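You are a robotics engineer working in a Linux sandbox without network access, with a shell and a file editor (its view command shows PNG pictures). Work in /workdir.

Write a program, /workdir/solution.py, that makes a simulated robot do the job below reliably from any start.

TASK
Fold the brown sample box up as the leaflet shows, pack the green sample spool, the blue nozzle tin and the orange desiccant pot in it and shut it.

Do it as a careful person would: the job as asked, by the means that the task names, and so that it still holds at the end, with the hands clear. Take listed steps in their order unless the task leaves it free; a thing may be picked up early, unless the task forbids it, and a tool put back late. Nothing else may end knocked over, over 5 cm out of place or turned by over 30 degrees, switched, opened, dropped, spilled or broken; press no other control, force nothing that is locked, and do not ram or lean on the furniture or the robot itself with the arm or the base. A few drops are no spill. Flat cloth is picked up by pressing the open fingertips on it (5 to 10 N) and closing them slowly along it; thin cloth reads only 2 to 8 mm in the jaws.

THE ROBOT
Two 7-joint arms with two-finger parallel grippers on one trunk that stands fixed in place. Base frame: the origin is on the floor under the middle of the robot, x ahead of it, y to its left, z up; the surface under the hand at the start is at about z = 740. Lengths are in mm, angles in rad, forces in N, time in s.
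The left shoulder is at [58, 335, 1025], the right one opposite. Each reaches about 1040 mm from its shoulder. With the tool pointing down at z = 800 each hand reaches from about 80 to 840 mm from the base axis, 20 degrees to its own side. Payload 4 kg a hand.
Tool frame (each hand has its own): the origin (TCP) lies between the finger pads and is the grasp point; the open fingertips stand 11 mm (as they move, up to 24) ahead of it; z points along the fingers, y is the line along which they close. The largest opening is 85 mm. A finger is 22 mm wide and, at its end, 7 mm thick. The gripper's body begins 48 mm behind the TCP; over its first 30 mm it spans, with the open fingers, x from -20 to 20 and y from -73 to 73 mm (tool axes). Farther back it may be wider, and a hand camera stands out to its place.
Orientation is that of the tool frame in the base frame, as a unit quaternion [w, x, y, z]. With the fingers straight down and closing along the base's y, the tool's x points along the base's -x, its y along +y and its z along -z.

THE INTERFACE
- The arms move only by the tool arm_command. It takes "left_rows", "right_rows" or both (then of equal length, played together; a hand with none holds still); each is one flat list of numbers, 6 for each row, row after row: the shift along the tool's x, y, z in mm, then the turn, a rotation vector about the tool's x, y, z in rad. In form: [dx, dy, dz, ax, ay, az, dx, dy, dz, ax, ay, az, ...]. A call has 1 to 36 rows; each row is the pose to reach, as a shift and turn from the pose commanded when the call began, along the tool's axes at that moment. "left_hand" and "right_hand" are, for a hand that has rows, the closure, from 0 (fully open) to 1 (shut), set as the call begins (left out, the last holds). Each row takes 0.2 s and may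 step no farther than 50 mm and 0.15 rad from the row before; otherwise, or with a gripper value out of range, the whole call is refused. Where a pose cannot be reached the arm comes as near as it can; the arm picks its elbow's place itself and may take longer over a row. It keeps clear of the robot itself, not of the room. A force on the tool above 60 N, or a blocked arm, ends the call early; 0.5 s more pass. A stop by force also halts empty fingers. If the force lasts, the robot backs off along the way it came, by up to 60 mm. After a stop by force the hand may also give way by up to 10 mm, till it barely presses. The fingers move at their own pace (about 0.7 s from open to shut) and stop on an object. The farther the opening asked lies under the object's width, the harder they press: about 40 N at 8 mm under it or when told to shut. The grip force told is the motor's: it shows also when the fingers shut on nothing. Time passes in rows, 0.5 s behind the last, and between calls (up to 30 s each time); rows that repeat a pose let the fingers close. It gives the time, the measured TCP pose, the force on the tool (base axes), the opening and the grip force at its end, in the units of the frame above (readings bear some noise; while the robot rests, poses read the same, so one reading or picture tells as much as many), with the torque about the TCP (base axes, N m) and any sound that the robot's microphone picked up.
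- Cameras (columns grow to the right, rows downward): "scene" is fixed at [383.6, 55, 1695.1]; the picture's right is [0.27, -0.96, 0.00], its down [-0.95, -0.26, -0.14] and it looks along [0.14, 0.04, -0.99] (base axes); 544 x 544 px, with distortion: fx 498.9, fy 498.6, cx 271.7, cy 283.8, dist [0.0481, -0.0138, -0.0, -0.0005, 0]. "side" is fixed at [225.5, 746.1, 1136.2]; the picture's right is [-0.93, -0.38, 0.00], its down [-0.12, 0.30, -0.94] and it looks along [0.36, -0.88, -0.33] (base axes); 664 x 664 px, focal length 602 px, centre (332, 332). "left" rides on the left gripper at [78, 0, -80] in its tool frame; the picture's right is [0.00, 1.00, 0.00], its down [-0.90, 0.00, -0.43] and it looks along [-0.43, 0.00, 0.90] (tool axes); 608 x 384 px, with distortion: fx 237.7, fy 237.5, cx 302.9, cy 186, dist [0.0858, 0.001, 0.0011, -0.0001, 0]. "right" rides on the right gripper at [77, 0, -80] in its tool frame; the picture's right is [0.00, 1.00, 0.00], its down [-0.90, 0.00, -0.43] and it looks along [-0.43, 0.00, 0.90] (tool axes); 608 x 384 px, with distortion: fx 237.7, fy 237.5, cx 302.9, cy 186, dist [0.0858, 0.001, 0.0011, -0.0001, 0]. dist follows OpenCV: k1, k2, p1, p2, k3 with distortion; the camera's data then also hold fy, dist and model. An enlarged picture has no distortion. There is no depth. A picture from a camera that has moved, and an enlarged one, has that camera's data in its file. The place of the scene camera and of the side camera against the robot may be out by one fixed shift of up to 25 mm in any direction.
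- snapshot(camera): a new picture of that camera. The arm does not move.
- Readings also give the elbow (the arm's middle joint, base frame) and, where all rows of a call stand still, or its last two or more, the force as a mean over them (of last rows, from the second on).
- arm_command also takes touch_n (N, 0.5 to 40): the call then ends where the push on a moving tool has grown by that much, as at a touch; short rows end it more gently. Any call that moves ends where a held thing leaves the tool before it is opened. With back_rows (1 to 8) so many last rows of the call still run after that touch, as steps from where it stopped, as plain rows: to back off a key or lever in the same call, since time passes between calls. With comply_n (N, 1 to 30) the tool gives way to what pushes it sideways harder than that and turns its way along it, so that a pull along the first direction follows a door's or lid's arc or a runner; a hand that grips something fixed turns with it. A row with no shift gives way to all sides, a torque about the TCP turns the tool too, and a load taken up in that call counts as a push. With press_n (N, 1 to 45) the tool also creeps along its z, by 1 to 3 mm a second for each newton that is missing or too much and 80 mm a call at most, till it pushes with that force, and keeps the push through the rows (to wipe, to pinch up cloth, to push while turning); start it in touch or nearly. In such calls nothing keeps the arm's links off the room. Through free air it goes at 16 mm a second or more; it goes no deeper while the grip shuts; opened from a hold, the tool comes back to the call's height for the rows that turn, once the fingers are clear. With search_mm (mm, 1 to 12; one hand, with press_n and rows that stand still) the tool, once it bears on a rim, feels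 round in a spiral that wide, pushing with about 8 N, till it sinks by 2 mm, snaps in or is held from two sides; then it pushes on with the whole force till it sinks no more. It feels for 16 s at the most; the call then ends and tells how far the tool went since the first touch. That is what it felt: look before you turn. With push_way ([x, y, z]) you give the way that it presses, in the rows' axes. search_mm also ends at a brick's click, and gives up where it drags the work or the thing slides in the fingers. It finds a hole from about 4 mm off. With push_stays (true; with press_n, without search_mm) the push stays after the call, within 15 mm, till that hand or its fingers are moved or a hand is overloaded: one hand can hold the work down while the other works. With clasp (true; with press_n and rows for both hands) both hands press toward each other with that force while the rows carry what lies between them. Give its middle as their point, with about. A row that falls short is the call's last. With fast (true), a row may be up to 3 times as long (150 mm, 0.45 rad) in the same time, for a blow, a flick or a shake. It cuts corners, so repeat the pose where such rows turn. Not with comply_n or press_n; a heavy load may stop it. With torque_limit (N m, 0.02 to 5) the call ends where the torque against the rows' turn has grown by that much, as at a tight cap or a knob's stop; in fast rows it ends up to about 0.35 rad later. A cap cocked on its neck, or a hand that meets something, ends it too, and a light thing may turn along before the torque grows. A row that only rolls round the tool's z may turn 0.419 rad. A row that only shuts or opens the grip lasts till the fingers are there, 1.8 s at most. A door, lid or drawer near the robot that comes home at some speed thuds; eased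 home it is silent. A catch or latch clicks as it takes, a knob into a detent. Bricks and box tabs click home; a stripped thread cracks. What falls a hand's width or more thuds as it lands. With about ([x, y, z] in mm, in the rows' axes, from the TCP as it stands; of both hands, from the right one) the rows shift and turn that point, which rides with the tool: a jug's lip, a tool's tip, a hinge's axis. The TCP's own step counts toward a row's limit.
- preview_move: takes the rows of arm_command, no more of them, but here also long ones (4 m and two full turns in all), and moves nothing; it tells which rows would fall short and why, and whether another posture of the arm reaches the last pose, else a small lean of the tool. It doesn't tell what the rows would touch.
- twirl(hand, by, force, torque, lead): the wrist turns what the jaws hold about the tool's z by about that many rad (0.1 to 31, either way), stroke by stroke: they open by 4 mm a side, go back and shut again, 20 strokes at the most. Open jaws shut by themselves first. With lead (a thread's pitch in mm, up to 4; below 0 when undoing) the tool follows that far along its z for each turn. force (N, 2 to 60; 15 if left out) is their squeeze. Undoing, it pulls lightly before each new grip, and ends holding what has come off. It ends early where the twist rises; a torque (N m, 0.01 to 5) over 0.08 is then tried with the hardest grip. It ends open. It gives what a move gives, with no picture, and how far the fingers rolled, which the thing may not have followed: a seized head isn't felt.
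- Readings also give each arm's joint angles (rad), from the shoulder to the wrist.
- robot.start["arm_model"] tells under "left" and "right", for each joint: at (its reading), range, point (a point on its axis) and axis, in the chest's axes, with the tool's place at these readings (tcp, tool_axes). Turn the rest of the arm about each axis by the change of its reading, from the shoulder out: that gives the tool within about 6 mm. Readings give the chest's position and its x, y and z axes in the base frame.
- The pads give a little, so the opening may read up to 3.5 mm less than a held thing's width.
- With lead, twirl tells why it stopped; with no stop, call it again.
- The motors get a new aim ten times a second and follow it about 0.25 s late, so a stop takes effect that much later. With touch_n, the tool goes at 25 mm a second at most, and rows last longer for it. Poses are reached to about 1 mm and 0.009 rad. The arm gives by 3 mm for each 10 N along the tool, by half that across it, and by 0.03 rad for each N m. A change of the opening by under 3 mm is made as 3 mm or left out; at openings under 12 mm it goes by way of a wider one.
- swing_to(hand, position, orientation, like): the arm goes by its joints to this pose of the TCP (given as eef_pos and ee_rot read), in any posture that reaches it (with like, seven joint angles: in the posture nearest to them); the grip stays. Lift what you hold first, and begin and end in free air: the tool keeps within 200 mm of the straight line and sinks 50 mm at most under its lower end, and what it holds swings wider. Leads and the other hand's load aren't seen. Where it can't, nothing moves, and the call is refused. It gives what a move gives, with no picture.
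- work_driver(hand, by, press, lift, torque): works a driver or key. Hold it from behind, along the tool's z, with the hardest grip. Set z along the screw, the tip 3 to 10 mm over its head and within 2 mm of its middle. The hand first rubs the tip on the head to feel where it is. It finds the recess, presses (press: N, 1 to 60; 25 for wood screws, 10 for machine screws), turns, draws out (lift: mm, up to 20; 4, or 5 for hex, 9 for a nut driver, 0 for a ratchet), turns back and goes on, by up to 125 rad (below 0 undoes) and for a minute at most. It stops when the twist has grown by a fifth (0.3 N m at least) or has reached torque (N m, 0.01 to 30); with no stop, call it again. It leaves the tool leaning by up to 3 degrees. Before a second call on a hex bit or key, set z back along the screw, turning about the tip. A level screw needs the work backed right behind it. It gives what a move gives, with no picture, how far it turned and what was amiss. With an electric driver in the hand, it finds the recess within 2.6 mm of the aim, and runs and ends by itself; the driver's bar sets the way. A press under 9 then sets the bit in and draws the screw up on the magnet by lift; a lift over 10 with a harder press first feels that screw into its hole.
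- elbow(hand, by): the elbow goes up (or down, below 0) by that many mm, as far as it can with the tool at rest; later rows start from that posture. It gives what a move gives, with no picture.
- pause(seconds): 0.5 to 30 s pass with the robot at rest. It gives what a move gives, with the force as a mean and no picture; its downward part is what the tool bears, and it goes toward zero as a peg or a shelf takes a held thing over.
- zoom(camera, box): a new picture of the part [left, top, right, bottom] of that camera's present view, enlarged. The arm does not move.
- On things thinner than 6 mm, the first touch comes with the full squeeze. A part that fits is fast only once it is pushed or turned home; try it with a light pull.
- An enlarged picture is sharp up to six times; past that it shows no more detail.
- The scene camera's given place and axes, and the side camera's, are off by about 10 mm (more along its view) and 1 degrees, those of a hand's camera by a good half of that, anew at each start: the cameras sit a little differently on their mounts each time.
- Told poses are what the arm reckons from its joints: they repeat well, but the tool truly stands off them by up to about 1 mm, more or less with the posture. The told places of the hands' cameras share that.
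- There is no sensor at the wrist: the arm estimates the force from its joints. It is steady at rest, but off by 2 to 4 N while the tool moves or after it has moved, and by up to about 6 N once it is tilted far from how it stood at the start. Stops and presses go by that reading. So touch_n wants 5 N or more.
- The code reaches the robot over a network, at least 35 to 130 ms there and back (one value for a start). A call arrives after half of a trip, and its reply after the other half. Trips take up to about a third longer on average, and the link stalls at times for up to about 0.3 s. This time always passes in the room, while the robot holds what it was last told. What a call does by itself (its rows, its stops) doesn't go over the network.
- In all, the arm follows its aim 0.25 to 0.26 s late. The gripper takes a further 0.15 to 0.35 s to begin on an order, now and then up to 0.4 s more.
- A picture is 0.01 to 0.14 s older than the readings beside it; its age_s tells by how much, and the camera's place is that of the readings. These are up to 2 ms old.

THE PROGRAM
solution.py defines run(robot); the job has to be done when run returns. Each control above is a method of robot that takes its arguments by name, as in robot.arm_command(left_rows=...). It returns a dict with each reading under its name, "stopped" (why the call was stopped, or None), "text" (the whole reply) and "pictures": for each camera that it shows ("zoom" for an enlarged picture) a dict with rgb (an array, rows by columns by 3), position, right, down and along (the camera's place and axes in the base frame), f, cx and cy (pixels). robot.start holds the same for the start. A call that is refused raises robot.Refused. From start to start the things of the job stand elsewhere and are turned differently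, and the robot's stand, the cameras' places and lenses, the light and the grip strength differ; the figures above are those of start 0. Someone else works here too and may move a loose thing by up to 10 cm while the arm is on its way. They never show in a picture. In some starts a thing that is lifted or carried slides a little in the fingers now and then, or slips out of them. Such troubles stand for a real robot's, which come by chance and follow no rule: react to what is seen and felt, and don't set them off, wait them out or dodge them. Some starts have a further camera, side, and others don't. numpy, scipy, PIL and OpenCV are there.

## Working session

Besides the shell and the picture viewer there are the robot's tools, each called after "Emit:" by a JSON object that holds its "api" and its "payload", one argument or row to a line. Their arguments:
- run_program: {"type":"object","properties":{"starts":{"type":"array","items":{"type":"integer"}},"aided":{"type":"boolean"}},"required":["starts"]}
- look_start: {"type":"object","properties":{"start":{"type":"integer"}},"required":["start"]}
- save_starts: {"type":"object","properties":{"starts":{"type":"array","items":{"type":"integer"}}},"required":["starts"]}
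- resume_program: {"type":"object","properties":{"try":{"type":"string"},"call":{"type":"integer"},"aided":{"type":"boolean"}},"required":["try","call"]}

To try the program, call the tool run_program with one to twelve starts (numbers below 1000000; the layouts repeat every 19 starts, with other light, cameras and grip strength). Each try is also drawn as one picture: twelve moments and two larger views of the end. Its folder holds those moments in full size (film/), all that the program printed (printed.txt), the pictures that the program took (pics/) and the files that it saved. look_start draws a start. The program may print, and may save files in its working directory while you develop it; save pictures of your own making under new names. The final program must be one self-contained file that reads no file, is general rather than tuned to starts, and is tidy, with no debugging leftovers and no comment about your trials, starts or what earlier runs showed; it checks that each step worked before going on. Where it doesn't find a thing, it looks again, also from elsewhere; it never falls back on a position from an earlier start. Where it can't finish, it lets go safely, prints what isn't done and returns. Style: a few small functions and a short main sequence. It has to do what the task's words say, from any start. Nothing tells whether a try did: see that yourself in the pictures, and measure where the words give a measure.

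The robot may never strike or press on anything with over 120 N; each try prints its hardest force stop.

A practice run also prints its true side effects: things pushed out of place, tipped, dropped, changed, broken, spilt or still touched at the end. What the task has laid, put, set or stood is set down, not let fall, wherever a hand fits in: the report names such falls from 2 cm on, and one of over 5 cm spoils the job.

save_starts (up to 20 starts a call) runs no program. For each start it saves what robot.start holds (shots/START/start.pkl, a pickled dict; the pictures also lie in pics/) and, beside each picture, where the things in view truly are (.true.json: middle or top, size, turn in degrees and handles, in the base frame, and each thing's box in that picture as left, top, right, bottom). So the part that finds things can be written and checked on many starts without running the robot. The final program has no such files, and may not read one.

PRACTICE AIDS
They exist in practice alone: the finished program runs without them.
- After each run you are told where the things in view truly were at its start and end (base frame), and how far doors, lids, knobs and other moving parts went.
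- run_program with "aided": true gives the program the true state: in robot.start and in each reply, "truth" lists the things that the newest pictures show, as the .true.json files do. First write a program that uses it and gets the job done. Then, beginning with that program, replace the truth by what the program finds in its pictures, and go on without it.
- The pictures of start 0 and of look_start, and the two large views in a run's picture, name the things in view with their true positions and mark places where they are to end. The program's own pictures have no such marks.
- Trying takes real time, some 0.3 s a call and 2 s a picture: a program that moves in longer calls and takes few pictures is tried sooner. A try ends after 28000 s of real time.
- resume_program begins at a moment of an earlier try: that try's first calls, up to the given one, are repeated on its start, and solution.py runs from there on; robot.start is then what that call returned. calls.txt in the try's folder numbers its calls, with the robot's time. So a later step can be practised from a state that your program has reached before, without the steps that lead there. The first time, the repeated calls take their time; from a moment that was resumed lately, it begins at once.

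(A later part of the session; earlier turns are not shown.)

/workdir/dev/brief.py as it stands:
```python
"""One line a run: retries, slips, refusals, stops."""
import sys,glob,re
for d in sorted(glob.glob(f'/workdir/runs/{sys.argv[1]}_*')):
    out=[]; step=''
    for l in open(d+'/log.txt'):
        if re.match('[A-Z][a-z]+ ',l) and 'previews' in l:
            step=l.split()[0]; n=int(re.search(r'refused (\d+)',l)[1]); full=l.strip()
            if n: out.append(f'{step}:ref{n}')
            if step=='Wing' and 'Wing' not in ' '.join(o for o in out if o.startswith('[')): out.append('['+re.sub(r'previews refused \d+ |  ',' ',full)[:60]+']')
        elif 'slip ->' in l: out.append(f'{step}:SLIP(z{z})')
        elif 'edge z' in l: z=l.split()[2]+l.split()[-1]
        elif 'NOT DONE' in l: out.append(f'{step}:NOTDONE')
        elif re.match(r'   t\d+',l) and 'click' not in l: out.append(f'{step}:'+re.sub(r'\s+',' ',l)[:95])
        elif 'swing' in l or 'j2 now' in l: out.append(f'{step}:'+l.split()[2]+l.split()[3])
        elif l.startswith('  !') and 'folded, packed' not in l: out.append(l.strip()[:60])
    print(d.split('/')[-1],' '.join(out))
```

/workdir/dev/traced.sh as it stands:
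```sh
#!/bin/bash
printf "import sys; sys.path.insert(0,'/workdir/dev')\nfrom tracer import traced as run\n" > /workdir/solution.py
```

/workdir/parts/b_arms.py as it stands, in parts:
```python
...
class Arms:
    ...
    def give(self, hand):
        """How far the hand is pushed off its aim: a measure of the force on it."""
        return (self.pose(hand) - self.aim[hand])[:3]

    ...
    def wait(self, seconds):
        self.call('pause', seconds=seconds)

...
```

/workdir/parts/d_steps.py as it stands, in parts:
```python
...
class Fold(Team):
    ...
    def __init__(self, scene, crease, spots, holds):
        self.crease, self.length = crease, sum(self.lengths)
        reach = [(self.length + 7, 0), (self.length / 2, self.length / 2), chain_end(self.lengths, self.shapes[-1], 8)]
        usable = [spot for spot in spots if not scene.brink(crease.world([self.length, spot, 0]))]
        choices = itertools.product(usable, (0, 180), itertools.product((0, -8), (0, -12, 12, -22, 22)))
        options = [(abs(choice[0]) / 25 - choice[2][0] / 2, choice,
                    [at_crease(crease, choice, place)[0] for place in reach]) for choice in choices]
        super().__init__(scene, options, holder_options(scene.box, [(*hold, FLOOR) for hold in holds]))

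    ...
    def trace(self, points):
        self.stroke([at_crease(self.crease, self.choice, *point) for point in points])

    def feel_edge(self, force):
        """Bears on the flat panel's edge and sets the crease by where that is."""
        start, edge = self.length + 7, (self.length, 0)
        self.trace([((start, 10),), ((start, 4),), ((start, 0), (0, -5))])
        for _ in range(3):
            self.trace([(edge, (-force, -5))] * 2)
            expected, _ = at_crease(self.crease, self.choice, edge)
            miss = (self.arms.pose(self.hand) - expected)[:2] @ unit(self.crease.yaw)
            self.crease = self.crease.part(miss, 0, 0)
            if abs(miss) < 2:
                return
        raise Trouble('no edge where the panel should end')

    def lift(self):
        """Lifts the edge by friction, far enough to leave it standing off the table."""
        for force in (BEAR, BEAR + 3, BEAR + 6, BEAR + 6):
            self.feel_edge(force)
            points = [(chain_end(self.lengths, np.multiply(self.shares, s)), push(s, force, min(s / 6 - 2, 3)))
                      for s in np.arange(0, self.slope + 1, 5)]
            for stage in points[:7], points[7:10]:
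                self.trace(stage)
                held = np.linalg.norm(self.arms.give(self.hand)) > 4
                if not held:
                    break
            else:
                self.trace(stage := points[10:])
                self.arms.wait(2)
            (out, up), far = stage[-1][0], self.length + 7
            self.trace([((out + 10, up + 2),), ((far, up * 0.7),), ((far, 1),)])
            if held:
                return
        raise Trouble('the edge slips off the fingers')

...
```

```bash
cd /workdir && cat dev/lifttest.py; cat dev/load.py; python3 dev/brief.py 148; grep -h "edge z" runs/148_*/log.txt | awk '{print}' | head -80
```

```text
import tracer
from tracer import *
def probe(S,step,names,lean=0,force=15,down=5,top=45,fine=5,follow=0,ahead=0):
    A=S.arms; R=A.robot; L=step.length; step.choice=(step.choice[0],step.choice[1],(lean,step.choice[2][1]))
    def ang():
        view(R.r,step.crease.world([L/2,step.choice[0],10]),170,'scene'); B=true_bends(); return ' '.join(f'{B[n]:.0f}' for n in names)
    def local(): 
        p=A.pose(step.hand); q=step.crease.local(p[:3]); return np.r_[q[0]-11,q[2],spin(p[4:],-step.crease.yaw)[0]]
    step.feel_edge(force); log(' lean',lean,'force',force,'follow',follow,'start',local())
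    for s in np.arange(0,top+1,fine):
        step.trace([(chain_end(step.lengths,np.multiply(step.shares,s)),push(s,force,min(s/6-2,3)+ahead),-follow*s)])
        g=spin(A.give(step.hand),-step.crease.yaw); log('   ',s,'true',ang(),'tip',local(),'give',g)
        if np.linalg.norm(g)<4: break
    out,up=chain_end(step.lengths,np.multiply(step.shares,s))
    step.trace([((out+10,up+2),),((L+7,up*.7),),((L+7,1),)]); log('  rest',ang())
def run(robot):
    S=restore(robot,'148_start204',61); LAST['zlog']=0
    try:
        step=Side(S,'right'); step.begin()
        probe(S,step,['right side']); probe(S,step,['right side'],force=18)
    except Exception: log(traceback.format_exc())
def cycles(S,step,name,trials):
    A=S.arms; R=A.robot; L=step.length; ch=step.choice
    def ang():
        view(R.r,step.crease.world([L/2,ch[0],10]),170,'scene'); return true_bends()[name]
    step.feel_edge(15); step.trace([((L+7,0),(0,-3))]*2); z0=A.pose(step.hand)[2]-at_crease(step.crease,ch,(L,0))[0][2]; log('table',z0)
    for h,force,lean,aside in trials:
        step.choice=(ch[0],ch[1],(lean,aside)); a=ang()
        if a>1.2:
            step.trace([((L+7,25),),((L-17,25),),((L-17,0),(0,-12)),((L-17,0),(0,-12))]); A.wait(3); step.trace([((L-17,12),),((L+7,12),)]); a=ang()
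        zc=L*sin(a); z=z0+zc+h
        step.trace([((L+3,z+1),),((L+3,z),),((L+3,z),)]+[((L,z),(-force,0))]*2)
        got=A.pose(step.hand)[2]-at_crease(step.crease,step.choice,(L,0))[0][2]-z0-zc
        arc=[(chain_end([L],[s])+[0,h],push(s,force,min(s/6-2,3))) for s in np.arange(5,26,5)]
        step.trace(arc); held=np.linalg.norm(A.give(step.hand))>4
        log(f'  h {h} F {force} lean {lean} {aside} rest {a:.1f} got {got:.1f}','held' if held else 'SLIP')
        step.trace(arc[::-1]+[((L+7,z+2),)] if held else [((L+7,20),)])
def run(robot):
    S=restore(robot,'148_start204',61); LAST['zlog']=0
    try:
        step=Side(S,'right'); step.begin()
        cycles(S,step,'right side',[(h,15,0,0) for _ in range(7) for h in (0,0.6,1.2,1.8,-0.6)])
    except Exception: log(traceback.format_exc())
def cycles2(S,step,name,trials):
    A=S.arms; R=A.robot; L=step.length; ch=step.choice; res={}
    def ang():
        view(R.r,step.crease.world([L/2,ch[0],10]),170,'scene'); return true_bends()[name]
    step.feel_edge(15)
    for down,force,lean,aside in trials:
      try:
        step.choice=(ch[0],ch[1],(lean,aside)); a=ang()
        for _ in range(2):
          if a>0.7:
            step.trace([((L+7,25),),((L-17,25),),((L-17,3),),((L-17,3),(0,-6))]); A.wait(3); step.trace([((L-17,12),),((L+7,12),)]); a=ang()
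        step.trace([((L+7,4),),((L+7,0),(0,-down))]+[((L,0),(-force,-down))]*2)
        got=A.pose(step.hand)[2]-at_crease(step.crease,step.choice,(L,0))[0][2]; g=spin(A.give(step.hand),-step.crease.yaw)
        arc=[(chain_end([L],[s]),push(s,force,min(s/6-2,3))) for s in np.arange(0,26,5)]
        step.trace(arc); held=np.linalg.norm(A.give(step.hand))>4
        res.setdefault((down,force,lean,aside),[]).append(f"{'ok' if held else 'SLIP'}(a{a:.1f} z{got:.1f} g{g[0]:.0f},{g[2]:.0f})")
        step.trace(arc[::-1]+[((L+7,2),)] if held else [((L+7,20),)])
      except Trouble as t: log('stop',down,lean,aside); step.trace([((L+7,20),)])
    for k,v in res.items(): log(k,*v)
def run(robot):
    S=restore(robot,'148_start204',61); LAST['zlog']=0
    try:
        step=Side(S,'right'); step.begin()
        cycles2(S,step,'right side',[t for _ in range(6) for t in [(5,15,0,0),(10,15,0,0),(16,18,0,0),(5,15,-5,0),(10,15,-5,0),(5,15,0,12),(12,15,0,12),(8,10,0,0)]])
    except Exception: log(traceback.format_exc())
import glob
for _f in sorted(glob.glob('/workdir/parts/*.py')): exec(compile(open(_f).read(),_f,'exec'))
np.set_printoptions(precision=1,suppress=True,linewidth=200)
148_start200 [Wing right 11  (0, 0, (0, 12)) room 34 hold [ 70. 187.] [-90] Wing:SLIP(z-0.8on) Wing: t494 #248 right hand out of reach, approached as far as the arm can: row 2 (row 2: the arm wou Flap:swingright
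148_start201 Side:SLIP(z0.2on) Lock: t324 #149 stopped in row 3 (left hand): the held thing left the tool; the comman  Pack:swingright [Wing right 11  (0, 0, (0, 12)) room 32 hold [ 70. 187.] [-90] Wing:SLIP(z-0.5over)
148_start202 [Wing right 12  (0, 0, (0, 12)) room 29 hold [ 70. 187.] [-90] Wing: t465 #231 right hand out of reach, approached as far as the arm can: row 2 (row 2: the arm wou
148_start203 [Wing right 11  (0, 0, (0, 12)) room 33 hold [ 70. 187.] [-90] Wing:SLIP(z-0.4over)
148_start204 Side:SLIP(z-0.1on) Side:SLIP(z-0.3on) Side:SLIP(z0.0on) ! Side: no edge where the panel should end Side:NOTDONE Front:SLIP(z-0.5over) Front:SLIP(z-0.8over) Front:SLIP(z-0.3over) ! Front: the edge slips off the fingers Front:NOTDONE Lock: t433 #210 stopped in row 4 (left hand): the held thing left the tool; the comman  [Wing right 11  (0, 0, (0, 12)) room 33 hold [ 70. 187.] [-90] Wing:SLIP(z-0.8on) Flap:SLIP(z-0.1on)
148_start205 Lock: t317 #141 stopped in row 3 (left hand): the held thing left the tool; the comman  Wing:ref3 [Wing left 13  (12, 0, (0, 0)) room 41 hold [ 70. 160.] [ 90.]
148_start206 Side:SLIP(z0.4on) Side:SLIP(z0.4on) Side:SLIP(z2.2on) ! Side: no edge where the panel should end Side:NOTDONE Lock: t353 #168 stopped in row 3 (right hand): the held thing left the tool; the comma  [Wing right 11  (0, 0, (0, 12)) room 36 hold [ 70. 187.] [-90] Wing:SLIP(z-0.5on) Flap:swingright
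148_start207 Side:SLIP(z0.0on) Lock: t334 #149 stopped in row 3 (right hand): the held thing left the tool; the comma  [Wing right 12  (0, 0, (0, 12)) room 29 hold [ 70. 187.] [-90]
148_start208 [Wing right 11  (0, 0, (0, 12)) room 33 hold [ 70. 187.] [-90] Wing:SLIP(z-0.6over) Flap:SLIP(z-0.1on)
148_start209 [Wing right 11  (0, 0, (0, 12)) room 32 hold [ 70. 187.] [-90] Wing:SLIP(z-0.4on) Wing:SLIP(z-0.2on)
   edge z 0.1 give [10.4  1.   1.3] on
   edge z -0.2 give [9.5 0.3 1.2] on
   edge z -0.5 give [ 9.2 -2.4  0.1] on
   edge z -0.8 give [13.2 -0.1  0.2] on
   edge z -0.7 give [15.2 -1.  -0.2] on
   edge z 0.5 give [15.5  3.9  7.8] on
   edge z 0.0 give [12.   0.3  1.9] on
   edge z 0.2 give [12.  -0.8  3.1] on
   edge z 0.2 give [16.1 -1.   3.1] on
   edge z 0.1 give [10.9 -0.1  0.8] on
   edge z 0.3 give [12.8 -0.6  0.2] on
   edge z -0.5 give [11.8 -1.3  0.4] over
   edge z -0.7 give [16.2 -0.6 -0.1] over
   edge z 0.4 give [13.7 -0.8  7.8] on
   edge z 0.1 give [10.4 -0.8  2. ] on
   edge z -0.2 give [11.7 -0.6  2.1] on
   edge z -0.2 give [10.7  0.2  0.8] on
   edge z -2.0 give [10.4 -1.5 -1.9] over
   edge z -1.5 give [13.8 -0.5 -0.6] over
   edge z 0.5 give [15.3  2.9  8.2] on
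   edge z 0.0 give [11.4 -0.   2.1] on
   edge z 0.1 give [11.6  1.2  1.3] on
   edge z 0.4 give [10.  -0.2  2.3] on
   edge z 0.8 give [13.6  0.5  8.9] on
   edge z -0.4 give [11.7  0.1  0.5] over
   edge z -0.5 give [15.5 -0.8 -0. ] over
   edge z 0.9 give [14.4  0.   8.3] on
   edge z 0.6 give [10.7 -0.7  2.5] on
   edge z -0.1 give [11.5 -1.1  1.8] on
   edge z -0.1 give [10.6 -0.7  1. ] on
   edge z -0.3 give [15.1 -0.4  0.5] on
   edge z 0.0 give [17.  -0.1  0.4] on
   edge z -0.5 give [8.2 1.4 0.2] over
   edge z -0.8 give [12.3  0.8 -0.4] over
   edge z -0.3 give [14.5  1.2 -0.2] over
   edge z -0.7 give [13.6  1.2 -0.6] over
   edge z -1.6 give [ 9.1 -0.7 -1.2] over
   edge z -0.8 give [11.6 -0.1  0.2] on
   edge z -0.9 give [15.1 -0.6 -0.4] on
   edge z 0.0 give [15.5  1.3  7.4] on
   edge z -0.1 give [12.1  1.2  1.8] on
   edge z -0.3 give [13.7  1.6  1.5] on
   edge z 0.5 give [15.   0.2  6.5] on
   edge z -0.5 give [10.4  1.4 -1. ] on
   edge z 0.4 give [11.9 -0.4  0.2] on
   edge z -0.5 give [10.5 -1.6 -0.5] over
   edge z 0.4 give [15.1  1.1  8.1] on
   edge z 0.3 give [11.8  0.3  2.4] on
   edge z 0.4 give [8.3 0.6 0.7] on
   edge z 0.4 give [12.4 -0.6  0.4] on
   edge z 2.2 give [14.3  0.4  1.8] on
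   edge z 0.1 give [12.8 -0.4  2.6] on
   edge z 0.5 give [15.  -1.6  7.1] on
   edge z -0.5 give [11.5  0.6  0.6] on
   edge z -0.5 give [15.6 -0.4  0.2] on
   edge z 0.4 give [14.9  2.4  7.5] on
   edge z 0.0 give [10.1 -0.5  1.8] on
   edge z 0.0 give [10.4 -0.8  2.5] on
   edge z 0.0 give [14.3 -1.2  2.5] on
   edge z -0.3 give [13.6  1.3  1.2] on
   edge z -0.9 give [12.5  0.4 -0.4] on
   edge z -2.2 give [11.8 -1.9 -1.4] over
   edge z 0.0 give [15.9  1.1  7.7] on
   edge z -0.2 give [11.2 -1.3  1.9] on
   edge z -0.2 give [10.1 -0.1  1.6] on
   edge z -0.1 give [11.2  0.9  1.2] on
   edge z -1.3 give [10.6 -0.8 -0.9] over
   edge z -0.6 give [11.7 -0.8  0.3] over
   edge z -0.7 give [14.9 -0.6 -0.2] over
   edge z 0.0 give [14.5  2.2  7.4] on
   edge z -0.1 give [10.4 -0.3  1.8] on
   edge z 0.2 give [14.4  1.2  2. ] on
   edge z 0.1 give [9.6 0.3 0.1] on
   edge z -0.1 give [11.9  1.1  2.8] on
   edge z -1.0 give [10.7  1.  -1.1] over
   edge z -0.4 give [11.8 -0.8  0.5] on
   edge z -0.2 give [14.5 -0.5  0.3] on
   edge z -0.6 give [16.4 -0.3 -0.4] on
   edge z -0.1 give [15.  -0.2  7.4] on
   edge z -0.1 give [11.1 -0.5  1.9] on
```

```bash
cd /workdir && grep -n -A28 "^Wing" runs/142_start107/log.txt | head -60; echo; sed -n 1,30p runs/148_start204/log.txt; diff <(sed -n '/def lift/,/def bend/p' backup/parts_15_before/d_steps.py) <(sed -n '/def lift/,/def bend/p' parts/d_steps.py)
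```

```text
26:Wing  right 15 previews refused 10 (0, 0, (0, 22)) room 30
27-  look t481 #265 box [506.2 -41.7  -0.5] LW~8
28-  NOT DONE
29:Wing  right 13 previews refused 0 (0, 0, (0, 12)) room 31
30-   t494 #271  right hand out of reach, approached as far as the arm can: row 14 (row 14: the arm would meet the other arm; short by 9.
31-  ! Wing: a pose is out of reach
32-   t495 #272  right hand out of reach, approached as far as the arm can: row 2 (row 2: the arm would meet the other arm; short by 9.0 
33-   ! #276 swing right [-0.1  0.1  0.1  2.1 -0.   0.9  1.9] t504
34-  look t504 #278 box [506.2 -41.7  -0.5] LW~15
35-  NOT DONE
36:Wing  right 13 previews refused 0 (0, 0, (0, 12)) room 31
37-   t514 #284  right hand out of reach, approached as far as the arm can: row 14 (row 14: the arm would meet the other arm; short by 4.
38-  ! Wing: a pose is out of reach
39-   ! #287 swing right [-0.2  0.1  0.   2.1 -0.   0.9  1.9] t521
40-  look t524 #291 box [506.1 -41.7  -0.5] LW~15
41-  NOT DONE
42:Wing  right 13 previews refused 0 (0, 0, (0, 12)) room 31
43-   t536 #297  right hand out of reach, approached as far as the arm can: row 14 (row 14: the arm would meet the other arm; short by 7.
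44-  ! Wing: a pose is out of reach
45-   t537 #298  right hand out of reach, approached as far as the arm can: row 2 (row 2: the arm would meet the other arm; short by 5.0 
46-  look t544 #303 box [505.7 -41.8  -0.5] LW~15
47-  NOT DONE
48-  ! Stopped, as the step "left wing" keeps failing. Not done: shutting the lid.

  look t34 #22 box [506.7  13.4 -95. ] err [-0.2 -2.3 -0. ] 
Slide  left 3 previews refused 0 
  look t82 #39 box [490.1  13.9 -95.1] err [ 0.3 -1.9 -0.1] 
Side  left 7 previews refused 0 (0, 0, (0, 0)) room 27 hold [55.  0.] [-5.  0.  0.]
   edge z -0.1 give [11.5 -1.1  1.8] on
  look t126 #61 box [489.9  13.5 -95.1] err [-0.3 -2.1 -0.1] LFE=-27~-24 LS=89~88 LBE=-27~-24
Side  right 8 previews refused 0 (0, 0, (0, 0)) room 27 hold [-55.  -0.] [-5.  0.  0.]
   edge z -0.1 give [10.6 -0.7  1. ] on
   slip -> again with 18.0
   edge z -0.3 give [15.1 -0.4  0.5] on
   slip -> again with 21.0
   edge z 0.0 give [17.  -0.1  0.4] on
   slip -> again with 21.0
  ! Side: no edge where the panel should end
  look t171 #90 box [489.3  11.7 -95.3] err [ 0.5 -2.7 -0.3] RS=44~44 RBE=0~-12 RFE=0~-12
  NOT DONE
Side  right 9 previews refused 0 (-30, 0, (0, 0)) room 27 hold [-55. -30.] [-5.  0.  0.]
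  look t204 #106 box [489.2  11.8 -95.3] err [ 0.4 -2.8 -0.3] RS=89~88 RBE=-25~-24 RFE=-25~-24
Ears  left 10 previews refused 0 (135, array([-7.1, -7.1])) room 29 hold [50. 25.] [-5.  0.  0.]
  look t255 #125 box [489.3  12.  -95.3] err [ 0.3 -2.6 -0.3] LFE=81~86 LBE=86~86
Ears  right 10 previews refused 0 (90, (0, 0)) room 32 hold [-50.   0.] [85.  1. 10.]
  look t306 #144 box [488.6  12.4 -95.4] err [ 0.8 -2.3 -0.4] RBE=-25~86 RFE=84~86
Front  right 15 previews refused 0 (0, 0, (0, 12)) room 32 hold [-0. 45.] [40.  8.  6.]
   edge z -0.5 give [8.2 1.4 0.2] over
   slip -> again with 18.0
   edge z -0.8 give [12.3  0.8 -0.4] over
   slip -> again with 21.0
   edge z -0.3 give [14.5  1.2 -0.2] over
   slip -> again with 21.0
   edge z -0.7 give [13.6  1.2 -0.6] over
3c3
<         for force in (BEAR, BEAR + 3, BEAR + 6):
---
>         for force in (BEAR, BEAR + 3, BEAR + 6, BEAR + 6):
7,10c7,13
<             self.trace(points[:7])
<             held = np.linalg.norm(self.arms.give(self.hand)) > 4
<             if held:
<                 self.trace(points[7:])
---
>             for stage in points[:7], points[7:10]:
>                 self.trace(stage)
>                 held = np.linalg.norm(self.arms.give(self.hand)) > 4
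>                 if not held:
>                     break
>             else:
>                 self.trace(stage := points[10:])
12c15
<             (out, up), far = points[-1 if held else 6][0], self.length + 7
---
>             (out, up), far = stage[-1][0], self.length + 7
```

```bash
cd /workdir && cp -r parts backup/parts_16_before && python3 - <<'P'
p='parts/d_steps.py'; s=open(p).read()
old=s[s.index("            for stage in points[:7], points[7:10]:"):s.index("            self.trace([((out + 10, up + 2),)")]
new='''            self.trace(points[:7])
            held = np.linalg.norm(self.arms.give(self.hand)) > 4
            if held:
                self.trace(points[7:])
                self.arms.wait(2)
            (out, up), far = points[-1 if held else 6][0], self.length + 7
'''
s=s.replace(old,new)
s=s.replace("self.trace([(edge, (-force, -5))] * 2)","self.trace([(edge, (-force, -9))] * 2)")
s=s.replace("options = [(abs(choice[0]) / 25 - choice[2][0] / 2, choice,","options = [(abs(choice[0]) / 25 + abs(choice[2][1]) / 4 - choice[2][0] / 2, choice,")
open(p,'w').write(s)
P
sed -n '/^class Fold/,/def bend/p' parts/d_steps.py; dev/traced.sh
```

```text
class Fold(Team):
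    """Folds a chain of panels about a crease whose frame has x pointing out along the flat card."""
    shares, slope, grip, force = [1], 60, 7, 8

    def __init__(self, scene, crease, spots, holds):
        self.crease, self.length = crease, sum(self.lengths)
        reach = [(self.length + 7, 0), (self.length / 2, self.length / 2), chain_end(self.lengths, self.shapes[-1], 8)]
        usable = [spot for spot in spots if not scene.brink(crease.world([self.length, spot, 0]))]
        choices = itertools.product(usable, (0, 180), itertools.product((0, -8), (0, -12, 12, -22, 22)))
        options = [(abs(choice[0]) / 25 + abs(choice[2][1]) / 4 - choice[2][0] / 2, choice,
                    [at_crease(crease, choice, place)[0] for place in reach]) for choice in choices]
        super().__init__(scene, options, holder_options(scene.box, [(*hold, FLOOR) for hold in holds]))

    def mismatch(self, choice, hold):
        return abs(self.crease.local(hold[:3])[1] - choice[0]) / 12

    def trace(self, points):
        self.stroke([at_crease(self.crease, self.choice, *point) for point in points])

    def feel_edge(self, force):
        """Bears on the flat panel's edge and sets the crease by where that is."""
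        start, edge = self.length + 7, (self.length, 0)
        self.trace([((start, 10),), ((start, 4),), ((start, 0), (0, -5))])
        for _ in range(3):
            self.trace([(edge, (-force, -9))] * 2)
            expected, _ = at_crease(self.crease, self.choice, edge)
            miss = (self.arms.pose(self.hand) - expected)[:2] @ unit(self.crease.yaw)
            self.crease = self.crease.part(miss, 0, 0)
            if abs(miss) < 2:
                return
        raise Trouble('no edge where the panel should end')

    def lift(self):
        """Lifts the edge by friction, far enough to leave it standing off the table."""
        for force in (BEAR, BEAR + 3, BEAR + 6, BEAR + 6):
            self.feel_edge(force)
            points = [(chain_end(self.lengths, np.multiply(self.shares, s)), push(s, force, min(s / 6 - 2, 3)))
                      for s in np.arange(0, self.slope + 1, 5)]
            self.trace(points[:7])
            held = np.linalg.norm(self.arms.give(self.hand)) > 4
            if held:
                self.trace(points[7:])
                self.arms.wait(2)
            (out, up), far = points[-1 if held else 6][0], self.length + 7
            self.trace([((out + 10, up + 2),), ((far, up * 0.7),), ((far, 1),)])
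            if held:
                return
        raise Trouble('the edge slips off the fingers')

    def bend(self):
```

Emit:
{"api": "run_program", "payload": {
  "starts": [200,201,204,206,208,209],
  "aided": true
}}

```text
start 200: the program ran to its end; ended at 684 s after 335 calls; force stops 0; side effects: none; picture: runs/152_start200/film.png
truly, at the start (base frame, mm): brown sample box middle [417.0, 4.0, 741.0], turned -88.0 degrees; green sample spool middle [490.0, 235.0, 752.0], turned 70.0 degrees; brown sample box inside top [419.0, 4.0, 743.0], turned -88.0 degrees; blue nozzle tin middle [339.0, -200.0, 750.0], turned 106.0 degrees; orange desiccant pot middle [449.0, -205.0, 754.0], turned -25.0 degrees; brown sample box right back ear middle [510.0, -105.0, 741.0], turned to 0.0 degrees (shut 90.0, open 0.0); brown sample box right lid wing middle [597.0, -92.0, 741.0], turned to 0.0 degrees (shut 90.0, open 0.0); brown sample box right side middle [421.0, -108.0, 741.0], turned to 0.0 degrees (shut 90.0, open 0.0); brown sample box left back ear middle [502.0, 119.0, 741.0], turned to 0.0 degrees (shut 90.0, open 0.0); brown sample box left side middle [413.0, 116.0, 741.0], turned to 0.0 degrees (shut 90.0, open 0.0); brown sample box left lid wing middle [590.0, 112.0, 741.0], turned to 0.0 degrees (shut 90.0, open 0.0); brown sample box right front ear middle [329.0, -111.0, 741.0], turned to -0.0 degrees (shut 90.0, open 0.0); brown sample box back wall middle [507.0, 7.0, 741.0], turned to -0.0 degrees (shut 90.0, open 0.0); brown sample box left front ear middle [322.0, 113.0, 741.0], turned to -0.0 degrees (shut 90.0, open 0.0); brown sample box lid middle [591.0, 10.0, 741.0], turned to -0.0 degrees (shut 90.0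, open 0.0); planet carrier middle [569.0, -546.0, 758.0], turned -81.0 degrees
truly, at the end (base frame, mm): brown sample box middle [486.0, -41.0, 741.0], turned 1.0 degrees; green sample spool middle [440.0, -32.0, 755.0], turned 159.0 degrees; brown sample box inside top [486.0, -39.0, 743.0], turned 1.0 degrees; blue nozzle tin middle [536.0, -35.0, 753.0], turned -89.0 degrees; orange desiccant pot middle [493.0, -21.0, 757.0], turned 66.0 degrees; yellow cloth middle [513.0, 529.0, 758.0], its own corners [[441.0, 599.0, 743.0], [511.0, 522.0, 743.0], [638.0, 484.0, 743.0], [444.0, 516.0, 743.0]], 25% lying open; brown sample box left front ear middle [421.0, -107.0, 762.0], turned to 89.5 degrees (shut 90.0, open 0.0); brown sample box wall top middle [487.0, -107.0, 782.0], turned to 91.5 degrees (shut 90.0, open 0.0); brown sample box front wall middle [487.0, -110.0, 762.0], turned to 89.3 degrees (shut 90.0, open 0.0); ring gear middle [529.0, -672.0, 754.0], turned -108.0 degrees; brown sample box inner wall middle [487.0, -103.0, 762.0], turned to 87.5 degrees (shut 90.0, open 0.0); brown sample box lid flap middle [487.0, -99.0, 764.0], turned to 85.2 degrees (shut 90.0, open 0.0); brown sample box right front ear middle [552.0, -106.0, 762.0], turned to 89.5 degrees (shut 90.0, open 0.0); brown sample box left side middle [395.0, -42.0, 762.0], turned to 89.9 degrees (shut 90.0, open 0.0); brown sample box left lid wing middle [399.0, -37.0, 766.0], turned to 90.1 degrees (shut 90.0, open 0.0); brown sample box lid middle [486.0, -34.0, 781.0], turned to 94.2 degrees (shut 90.0, open 0.0)
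truly, parts that move: brown sample box right back ear turns from 90 (shut) to 0 (open) degrees: 0 at the start, -56.9 to 146.2 on the way, 89.3 at the end; brown sample box right lid wing turns from 90 (shut) to 0 (open) degrees: 0 at the start, 0 to 164.1 on the way, 96.2 at the end; brown sample box right side turns from 90 (shut) to 0 (open) degrees: 0 at the start, 0 to 153.9 on the way, 90.3 at the end; brown sample box left back ear turns from 90 (shut) to 0 (open) degrees: 0 at the start, -59.2 to 150.2 on the way, 89.3 at the end; brown sample box left side turns from 90 (shut) to 0 (open) degrees: 0 at the start, 0 to 154.6 on the way, 89.9 at the end; brown sample box left lid wing turns from 90 (shut) to 0 (open) degrees: 0 at the start, 0 to 158.5 on the way, 90.1 at the end; brown sample box right front ear turns from 90 (shut) to 0 (open) degrees: -0 at the start, -56.9 to 145.6 on the way, 89.5 at the end; brown sample box back wall turns from 90 (shut) to 0 (open) degrees: -0 at the start, -0.3 to 90.7 on the way, 86.9 at the end

start 201: the program ran to its end; ended at 684 s after 338 calls; force stops 0; side effects: none; picture: runs/152_start201/film.png
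truly, at the start (base frame, mm): brown sample box middle [530.0, -15.0, 741.0], turned -107.0 degrees; green sample spool middle [443.0, 282.0, 752.0], turned -112.0 degrees; brown sample box inside top [532.0, -15.0, 743.0], turned -107.0 degrees; blue nozzle tin middle [447.0, -209.0, 750.0], turned 177.0 degrees; orange desiccant pot middle [569.0, -226.0, 754.0], turned 66.0 degrees; brown sample box left front ear middle [475.0, 119.0, 741.0], turned to -0.0 degrees (shut 90.0, open 0.0); brown sample box left side middle [563.0, 93.0, 741.0], turned to 0.0 degrees (shut 90.0, open 0.0); brown sample box right side middle [497.0, -122.0, 741.0], turned to 0.0 degrees (shut 90.0, open 0.0); brown sample box right back ear middle [583.0, -148.0, 741.0], turned to 0.0 degrees (shut 90.0, open 0.0); brown sample box left back ear middle [648.0, 66.0, 741.0], turned to 0.0 degrees (shut 90.0, open 0.0); brown sample box right front ear middle [410.0, -95.0, 741.0], turned to -0.0 degrees (shut 90.0, open 0.0); brown sample box front wall middle [444.0, 11.0, 741.0], turned to -0.0 degrees (shut 90.0, open 0.0); brown sample box wall top middle [421.0, 18.0, 741.0], turned to -0.0 degrees (shut 90.0, open 0.0); brown sample box inner wall middle [399.0, 25.0, 741.0], turned to 0.0 degrees (shut 90.0, open 0.0); brown sample box right lid wing middle [670.0, -164.0, 741.0], turned to 0.0 degrees (shut 90.0, open 0.0); brown sample box back wall middle [616.0, -41.0, 741.0], turned to -0.0 degrees (shut 90.0, open 0.0)
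truly, at the end (base frame, mm): brown sample box middle [494.0, -43.0, 741.0], turned 1.0 degrees; green sample spool middle [449.0, -31.0, 755.0], turned -68.0 degrees; brown sample box inside top [494.0, -41.0, 743.0], turned 1.0 degrees; blue nozzle tin middle [544.0, -35.0, 753.0], turned -93.0 degrees; orange desiccant pot middle [502.0, -19.0, 757.0], turned 170.0 degrees; brown sample box left front ear middle [429.0, -110.0, 762.0], turned to 89.5 degrees (shut 90.0, open 0.0); yellow cloth middle [612.0, 529.0, 758.0], its own corners [[541.0, 600.0, 743.0], [611.0, 522.0, 743.0], [737.0, 484.0, 743.0], [544.0, 516.0, 743.0]], 25% lying open; brown sample box wall top middle [495.0, -109.0, 782.0], turned to 91.3 degrees (shut 90.0, open 0.0); brown sample box front wall middle [495.0, -113.0, 762.0], turned to 89.3 degrees (shut 90.0, open 0.0); brown sample box inner wall middle [495.0, -105.0, 762.0], turned to 87.7 degrees (shut 90.0, open 0.0); brown sample box lid flap middle [495.0, -101.0, 765.0], turned to 85.8 degrees (shut 90.0, open 0.0); brown sample box left side middle [402.0, -44.0, 762.0], turned to 89.7 degrees (shut 90.0, open 0.0); brown sample box right front ear middle [561.0, -108.0, 762.0], turned to 89.5 degrees (shut 90.0, open 0.0); brown sample box left lid wing middle [407.0, -40.0, 767.0], turned to 89.3 degrees (shut 90.0, open 0.0); planet carrier middle [669.0, -546.0, 758.0], turned -81.0 degrees; brown sample box lid middle [494.0, -36.0, 782.0], turned to 93.6 degrees (shut 90.0, open 0.0)
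truly, parts that move: brown sample box left front ear turns from 90 (shut) to 0 (open) degrees: -0 at the start, -51.2 to 147 on the way, 89.5 at the end; brown sample box left side turns from 90 (shut) to 0 (open) degrees: 0 at the start, 0 to 152.4 on the way, 89.7 at the end; brown sample box right side turns from 90 (shut) to 0 (open) degrees: 0 at the start, 0 to 153.1 on the way, 90.1 at the end; brown sample box right back ear turns from 90 (shut) to 0 (open) degrees: 0 at the start, -54 to 146.1 on the way, 89.3 at the end; brown sample box left back ear turns from 90 (shut) to 0 (open) degrees: 0 at the start, -51.2 to 144.7 on the way, 89.3 at the end; brown sample box right front ear turns from 90 (shut) to 0 (open) degrees: -0 at the start, -54 to 149.3 on the way, 89.5 at the end; brown sample box front wall turns from 90 (shut) to 0 (open) degrees: -0 at the start, -0.1 to 90.7 on the way, 89.3 at the end; brown sample box wall top turns from 90 (shut) to 0 (open) degrees: -0 at the start, -0 to 97.3 on the way, 91.3 at the end

start 204: the program ran to its end; ended at 713 s after 353 calls; force stops 0; side effects: none; picture: runs/152_start204/film.png
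truly, at the start (base frame, mm): brown sample box middle [509.0, 13.0, 741.0], turned -95.0 degrees; green sample spool middle [618.0, 219.0, 752.0], turned 55.0 degrees; brown sample box inside top [511.0, 13.0, 743.0], turned -95.0 degrees; blue nozzle tin middle [605.0, -210.0, 750.0], turned 27.0 degrees; orange desiccant pot middle [648.0, -140.0, 754.0], turned 178.0 degrees; brown sample box right side middle [499.0, -98.0, 741.0], turned to 0.0 degrees (shut 90.0, open 0.0); brown sample box right back ear middle [588.0, -106.0, 741.0], turned to 0.0 degrees (shut 90.0, open 0.0); brown sample box left front ear middle [428.0, 133.0, 741.0], turned to -0.0 degrees (shut 90.0, open 0.0); brown sample box right front ear middle [408.0, -90.0, 741.0], turned to -0.0 degrees (shut 90.0, open 0.0); brown sample box left side middle [519.0, 125.0, 741.0], turned to 0.0 degrees (shut 90.0, open 0.0); brown sample box front wall middle [420.0, 21.0, 741.0], turned to -0.0 degrees (shut 90.0, open 0.0); brown sample box wall top middle [396.0, 24.0, 741.0], turned to -0.0 degrees (shut 90.0, open 0.0); brown sample box inner wall middle [372.0, 26.0, 741.0], turned to -0.0 degrees (shut 90.0, open 0.0); brown sample box right lid wing middle [676.0, -105.0, 741.0], turned to 0.0 degrees (shut 90.0, open 0.0); brown sample box left back ear middle [608.0, 117.0, 741.0], turned to 0.0 degrees (shut 90.0, open 0.0); brown sample box back wall middle [598.0, 5.0, 741.0], turned to -0.0 degrees (shut 90.0, open 0.0)
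truly, at the end (base frame, mm): brown sample box middle [491.0, -50.0, 741.0], turned 3.0 degrees; green sample spool middle [443.0, -43.0, 755.0], turned 146.0 degrees; brown sample box inside top [491.0, -48.0, 743.0], turned 3.0 degrees; blue nozzle tin middle [543.0, -43.0, 753.0], turned 92.0 degrees; orange desiccant pot middle [496.0, -29.0, 757.0], turned -75.0 degrees; brown sample box left front ear middle [428.0, -119.0, 762.0], turned to 89.5 degrees (shut 90.0, open 0.0); yellow cloth middle [612.0, 529.0, 758.0], its own corners [[541.0, 600.0, 743.0], [611.0, 522.0, 743.0], [737.0, 484.0, 743.0], [544.0, 516.0, 743.0]], 25% lying open; brown sample box wall top middle [494.0, -116.0, 782.0], turned to 91.7 degrees (shut 90.0, open 0.0); brown sample box front wall middle [494.0, -119.0, 762.0], turned to 89.3 degrees (shut 90.0, open 0.0); brown sample box inner wall middle [494.0, -112.0, 762.0], turned to 87.3 degrees (shut 90.0, open 0.0); brown sample box lid flap middle [494.0, -108.0, 765.0], turned to 85.8 degrees (shut 90.0, open 0.0); brown sample box left side middle [400.0, -55.0, 762.0], turned to 90.5 degrees (shut 90.0, open 0.0); brown sample box left lid wing middle [404.0, -50.0, 767.0], turned to 89.6 degrees (shut 90.0, open 0.0); brown sample box right front ear middle [560.0, -113.0, 762.0], turned to 89.5 degrees (shut 90.0, open 0.0); planet carrier middle [669.0, -546.0, 758.0], turned -81.0 degrees; brown sample box lid middle [490.0, -43.0, 782.0], turned to 93.5 degrees (shut 90.0, open 0.0)
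truly, parts that move: brown sample box right side turns from 90 (shut) to 0 (open) degrees: 0 at the start, 0 to 152.1 on the way, 90.2 at the end; brown sample box right back ear turns from 90 (shut) to 0 (open) degrees: 0 at the start, -50.5 to 150.5 on the way, 89.3 at the end; brown sample box left front ear turns from 90 (shut) to 0 (open) degrees: -0 at the start, -57.9 to 140.3 on the way, 89.5 at the end; brown sample box right front ear turns from 90 (shut) to 0 (open) degrees: -0 at the start, -50.5 to 144.5 on the way, 89.5 at the end; brown sample box left side turns from 90 (shut) to 0 (open) degrees: 0 at the start, 0 to 154.3 on the way, 90.5 at the end; brown sample box front wall turns from 90 (shut) to 0 (open) degrees: -0 at the start, -0.1 to 90.9 on the way, 89.3 at the end; brown sample box wall top turns from 90 (shut) to 0 (open) degrees: -0 at the start, -0.1 to 98.5 on the way, 91.7 at the end; brown sample box inner wall turns from 90 (shut) to 0 (open) degrees: -0 at the start, -0.4 to 108.4 on the way, 87.3 at the end

start 206: the program ran to its end; ended at 669 s after 321 calls; force stops 0; side effects: none; picture: runs/152_start206/film.png
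truly, at the start (base frame, mm): brown sample box middle [452.0, -24.0, 741.0], turned 71.0 degrees; green sample spool middle [558.0, 200.0, 752.0], turned -115.0 degrees; brown sample box inside top [450.0, -23.0, 743.0], turned 71.0 degrees; blue nozzle tin middle [317.0, -205.0, 750.0], turned -99.0 degrees; orange desiccant pot middle [594.0, -218.0, 754.0], turned -19.0 degrees; brown sample box right side middle [489.0, 82.0, 741.0], turned to 0.0 degrees (shut 90.0, open 0.0); brown sample box left front ear middle [501.0, -160.0, 741.0], turned to -0.0 degrees (shut 90.0, open 0.0); brown sample box right front ear middle [575.0, 52.0, 741.0], turned to -0.0 degrees (shut 90.0, open 0.0); brown sample box right back ear middle [405.0, 112.0, 741.0], turned to 0.0 degrees (shut 90.0, open 0.0); brown sample box left side middle [415.0, -129.0, 741.0], turned to 0.0 degrees (shut 90.0, open 0.0); brown sample box wall top middle [559.0, -61.0, 741.0], turned to -0.0 degrees (shut 90.0, open 0.0); brown sample box front wall middle [537.0, -53.0, 741.0], turned to -0.0 degrees (shut 90.0, open 0.0); brown sample box inner wall middle [581.0, -69.0, 741.0], turned to -0.0 degrees (shut 90.0, open 0.0); brown sample box right lid wing middle [319.0, 132.0, 741.0], turned to 0.0 degrees (shut 90.0, open 0.0); brown sample box back wall middle [367.0, 6.0, 741.0], turned to -0.0 degrees (shut 90.0, open 0.0); brown sample box left back ear middle [331.0, -100.0, 741.0], turned to 0.0 degrees (shut 90.0, open 0.0)
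truly, at the end (base frame, mm): brown sample box middle [468.0, -37.0, 741.0], turned -1.0 degrees; green sample spool middle [421.0, -28.0, 755.0], turned 169.0 degrees; brown sample box inside top [468.0, -36.0, 743.0], turned -1.0 degrees; blue nozzle tin middle [519.0, -31.0, 753.0], turned -91.0 degrees; orange desiccant pot middle [471.0, -16.0, 757.0], turned -81.0 degrees; yellow cloth middle [512.0, 529.0, 758.0], its own corners [[441.0, 600.0, 743.0], [511.0, 522.0, 743.0], [637.0, 484.0, 743.0], [444.0, 516.0, 743.0]], 25% lying open; brown sample box left front ear middle [402.0, -102.0, 761.0], turned to 89.5 degrees (shut 90.0, open 0.0); brown sample box wall top middle [467.0, -103.0, 783.0], turned to 89.5 degrees (shut 90.0, open 0.0); brown sample box front wall middle [467.0, -107.0, 762.0], turned to 89.3 degrees (shut 90.0, open 0.0); brown sample box inner wall middle [467.0, -100.0, 762.0], turned to 89.5 degrees (shut 90.0, open 0.0); ring gear middle [529.0, -672.0, 754.0], turned -108.0 degrees; brown sample box lid flap middle [467.0, -95.0, 762.0], turned to 84.8 degrees (shut 90.0, open 0.0); brown sample box right front ear middle [533.0, -104.0, 762.0], turned to 89.5 degrees (shut 90.0, open 0.0); brown sample box left side middle [377.0, -36.0, 762.0], turned to 91.3 degrees (shut 90.0, open 0.0); brown sample box left lid wing middle [381.0, -31.0, 765.0], turned to 90.0 degrees (shut 90.0, open 0.0); brown sample box lid middle [468.0, -30.0, 781.0], turned to 94.7 degrees (shut 90.0, open 0.0)
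truly, parts that move: brown sample box right side turns from 90 (shut) to 0 (open) degrees: 0 at the start, 0 to 154 on the way, 90.4 at the end; brown sample box left front ear turns from 90 (shut) to 0 (open) degrees: -0 at the start, -64.3 to 152.9 on the way, 89.5 at the end; brown sample box right front ear turns from 90 (shut) to 0 (open) degrees: -0 at the start, -57 to 142.7 on the way, 89.5 at the end; brown sample box right back ear turns from 90 (shut) to 0 (open) degrees: 0 at the start, -57 to 141.4 on the way, 89.3 at the end; brown sample box left side turns from 90 (shut) to 0 (open) degrees: 0 at the start, 0 to 156.2 on the way, 91.3 at the end; brown sample box wall top turns from 90 (shut) to 0 (open) degrees: -0 at the start, -0 to 92.3 on the way, 89.5 at the end; brown sample box front wall turns from 90 (shut) to 0 (open) degrees: -0 at the start, -0.2 to 90.7 on the way, 89.3 at the end; brown sample box inner wall turns from 90 (shut) to 0 (open) degrees: -0 at the start, -0 to 109.3 on the way, 89.5 at the end

start 208: the program ran to its end; ended at 729 s after 348 calls; force stops 0; side effects: none; picture: runs/152_start208/film.png
truly, at the start (base frame, mm): brown sample box middle [546.0, 101.0, 741.0], turned -88.0 degrees; green sample spool middle [656.0, 259.0, 752.0], turned -142.0 degrees; brown sample box inside top [548.0, 101.0, 743.0], turned -88.0 degrees; blue nozzle tin middle [453.0, -133.0, 750.0], turned -108.0 degrees; orange desiccant pot middle [558.0, -109.0, 754.0], turned 159.0 degrees; brown sample box left side middle [542.0, 213.0, 741.0], turned to 0.0 degrees (shut 90.0, open 0.0); brown sample box left front ear middle [451.0, 210.0, 741.0], turned to -0.0 degrees (shut 90.0, open 0.0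); brown sample box left back ear middle [631.0, 216.0, 741.0], turned to 0.0 degrees (shut 90.0, open 0.0); brown sample box front wall middle [456.0, 98.0, 741.0], turned to -0.0 degrees (shut 90.0, open 0.0); brown sample box right front ear middle [458.0, -13.0, 741.0], turned to -0.0 degrees (shut 90.0, open 0.0); brown sample box wall top middle [432.0, 98.0, 741.0], turned to -0.0 degrees (shut 90.0, open 0.0); brown sample box left lid wing middle [719.0, 209.0, 741.0], turned to 0.0 degrees (shut 90.0, open 0.0); brown sample box back wall middle [636.0, 104.0, 741.0], turned to -0.0 degrees (shut 90.0, open 0.0); brown sample box inner wall middle [409.0, 97.0, 741.0], turned to 0.0 degrees (shut 90.0, open 0.0); brown sample box right side middle [549.0, -11.0, 741.0], turned to 0.0 degrees (shut 90.0, open 0.0); brown sample box lid middle [720.0, 107.0, 741.0], turned to -0.0 degrees (shut 90.0, open 0.0)
truly, at the end (base frame, mm): brown sample box middle [493.0, -45.0, 741.0], turned 3.0 degrees; green sample spool middle [446.0, -37.0, 755.0], turned -64.0 degrees; brown sample box inside top [493.0, -44.0, 743.0], turned 3.0 degrees; blue nozzle tin middle [544.0, -36.0, 753.0], turned -88.0 degrees; orange desiccant pot middle [499.0, -23.0, 757.0], turned -109.0 degrees; brown sample box left front ear middle [430.0, -115.0, 762.0], turned to 89.5 degrees (shut 90.0, open 0.0); brown sample box wall top middle [496.0, -111.0, 782.0], turned to 91.6 degrees (shut 90.0, open 0.0); brown sample box front wall middle [496.0, -115.0, 762.0], turned to 89.3 degrees (shut 90.0, open 0.0); brown sample box inner wall middle [496.0, -108.0, 762.0], turned to 87.4 degrees (shut 90.0, open 0.0); yellow cloth middle [613.0, 579.0, 758.0], its own corners [[541.0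, 649.0, 743.0], [611.0, 572.0, 743.0], [738.0, 534.0, 743.0], [544.0, 566.0, 743.0]], 25% lying open; brown sample box lid flap middle [496.0, -103.0, 765.0], turned to 85.6 degrees (shut 90.0, open 0.0); planet carrier middle [669.0, -496.0, 758.0], turned -81.0 degrees; brown sample box left side middle [401.0, -50.0, 762.0], turned to 89.8 degrees (shut 90.0, open 0.0); brown sample box left lid wing middle [405.0, -45.0, 766.0], turned to 89.2 degrees (shut 90.0, open 0.0); brown sample box right front ear middle [562.0, -108.0, 762.0], turned to 89.5 degrees (shut 90.0, open 0.0); brown sample box lid middle [492.0, -38.0, 782.0], turned to 93.8 degrees (shut 90.0, open 0.0)
truly, parts that move: brown sample box left side turns from 90 (shut) to 0 (open) degrees: 0 at the start, 0 to 153.6 on the way, 89.8 at the end; brown sample box left front ear turns from 90 (shut) to 0 (open) degrees: -0 at the start, -55.8 to 144.9 on the way, 89.5 at the end; brown sample box left back ear turns from 90 (shut) to 0 (open) degrees: 0 at the start, -55.8 to 146.1 on the way, 89.3 at the end; brown sample box front wall turns from 90 (shut) to 0 (open) degrees: -0 at the start, -0.2 to 90.6 on the way, 89.3 at the end; brown sample box right front ear turns from 90 (shut) to 0 (open) degrees: -0 at the start, -57.9 to 148.5 on the way, 89.5 at the end; brown sample box wall top turns from 90 (shut) to 0 (open) degrees: -0 at the start, -1.1 to 97.9 on the way, 91.6 at the end; brown sample box left lid wing turns from 90 (shut) to 0 (open) degrees: 0 at the start, -0.1 to 156.1 on the way, 89.2 at the end; brown sample box back wall turns from 90 (shut) to 0 (open) degrees: -0 at the start, -0.3 to 90.7 on the way, 86.8 at the end

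start 209: the program ran to its end; ended at 656 s after 326 calls; force stops 0; side effects: none; picture: runs/152_start209/film.png
truly, at the start (base frame, mm): brown sample box middle [439.0, 18.0, 741.0], turned -63.0 degrees; green sample spool middle [587.0, 281.0, 752.0], turned -4.0 degrees; brown sample box inside top [440.0, 19.0, 743.0], turned -63.0 degrees; blue nozzle tin middle [418.0, -199.0, 750.0], turned 10.0 degrees; orange desiccant pot middle [666.0, -98.0, 754.0], turned 102.0 degrees; brown sample box left lid wing middle [550.0, 189.0, 741.0], turned to 0.0 degrees (shut 90.0, open 0.0); brown sample box left back ear middle [468.0, 158.0, 741.0], turned to 0.0 degrees (shut 90.0, open 0.0); brown sample box lid middle [594.0, 96.0, 741.0], turned to -0.0 degrees (shut 90.0, open 0.0); brown sample box back wall middle [519.0, 58.0, 741.0], turned to -0.0 degrees (shut 90.0, open 0.0); brown sample box left side middle [388.0, 118.0, 741.0], turned to 0.0 degrees (shut 90.0, open 0.0); brown sample box lid flap middle [666.0, 132.0, 741.0], turned to 0.0 degrees (shut 90.0, open 0.0); brown sample box right lid wing middle [643.0, 6.0, 741.0], turned to 0.0 degrees (shut 90.0, open 0.0); brown sample box left front ear middle [307.0, 77.0, 741.0], turned to -0.0 degrees (shut 90.0, open 0.0); brown sample box right back ear middle [569.0, -42.0, 741.0], turned to 0.0 degrees (shut 90.0, open 0.0); brown sample box right front ear middle [408.0, -123.0, 741.0], turned to -0.0 degrees (shut 90.0, open 0.0); brown sample box right side middle [489.0, -82.0, 741.0], turned to 0.0 degrees (shut 90.0, open 0.0)
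truly, at the end (base frame, mm): brown sample box middle [489.0, -42.0, 741.0], turned 0.0 degrees; green sample spool middle [443.0, -32.0, 755.0], turned 56.0 degrees; brown sample box inside top [489.0, -41.0, 743.0], turned 0.0 degrees; blue nozzle tin middle [541.0, -38.0, 753.0], turned 89.0 degrees; orange desiccant pot middle [498.0, -22.0, 757.0], turned 176.0 degrees; yellow cloth middle [562.0, 529.0, 758.0], its own corners [[491.0, 600.0, 743.0], [561.0, 522.0, 743.0], [687.0, 484.0, 743.0], [494.0, 516.0, 743.0]], 25% lying open; brown sample box left front ear middle [423.0, -108.0, 762.0], turned to 89.5 degrees (shut 90.0, open 0.0); brown sample box wall top middle [489.0, -108.0, 782.0], turned to 91.7 degrees (shut 90.0, open 0.0); planet carrier middle [619.0, -546.0, 758.0], turned -81.0 degrees; brown sample box front wall middle [489.0, -112.0, 762.0], turned to 89.3 degrees (shut 90.0, open 0.0); brown sample box inner wall middle [489.0, -105.0, 762.0], turned to 87.3 degrees (shut 90.0, open 0.0); brown sample box lid flap middle [489.0, -100.0, 762.0], turned to 84.5 degrees (shut 90.0, open 0.0); ring gear middle [579.0, -672.0, 754.0], turned -108.0 degrees; brown sample box right front ear middle [555.0, -108.0, 762.0], turned to 89.5 degrees (shut 90.0, open 0.0); brown sample box left side middle [398.0, -42.0, 762.0], turned to 89.9 degrees (shut 90.0, open 0.0); brown sample box left lid wing middle [403.0, -37.0, 765.0], turned to 90.5 degrees (shut 90.0, open 0.0)
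truly, parts that move: brown sample box left lid wing turns from 90 (shut) to 0 (open) degrees: 0 at the start, -0.1 to 157 on the way, 90.5 at the end; brown sample box left back ear turns from 90 (shut) to 0 (open) degrees: 0 at the start, -61.2 to 149.8 on the way, 89.3 at the end; brown sample box lid turns from 90 (shut) to 0 (open) degrees: -0 at the start, -1.9 to 94.9 on the way, 94.9 at the end; brown sample box back wall turns from 90 (shut) to 0 (open) degrees: -0 at the start, -0.2 to 90.7 on the way, 87.1 at the end; brown sample box left side turns from 90 (shut) to 0 (open) degrees: 0 at the start, 0 to 155.2 on the way, 89.9 at the end; brown sample box lid flap turns from 90 (shut) to 0 (open) degrees: 0 at the start, 0 to 102.9 on the way, 84.5 at the end; brown sample box right lid wing turns from 90 (shut) to 0 (open) degrees: 0 at the start, 0 to 165.7 on the way, 97 at the end; brown sample box left front ear turns from 90 (shut) to 0 (open) degrees: -0 at the start, -61.2 to 148.6 on the way, 89.5 at the end
```

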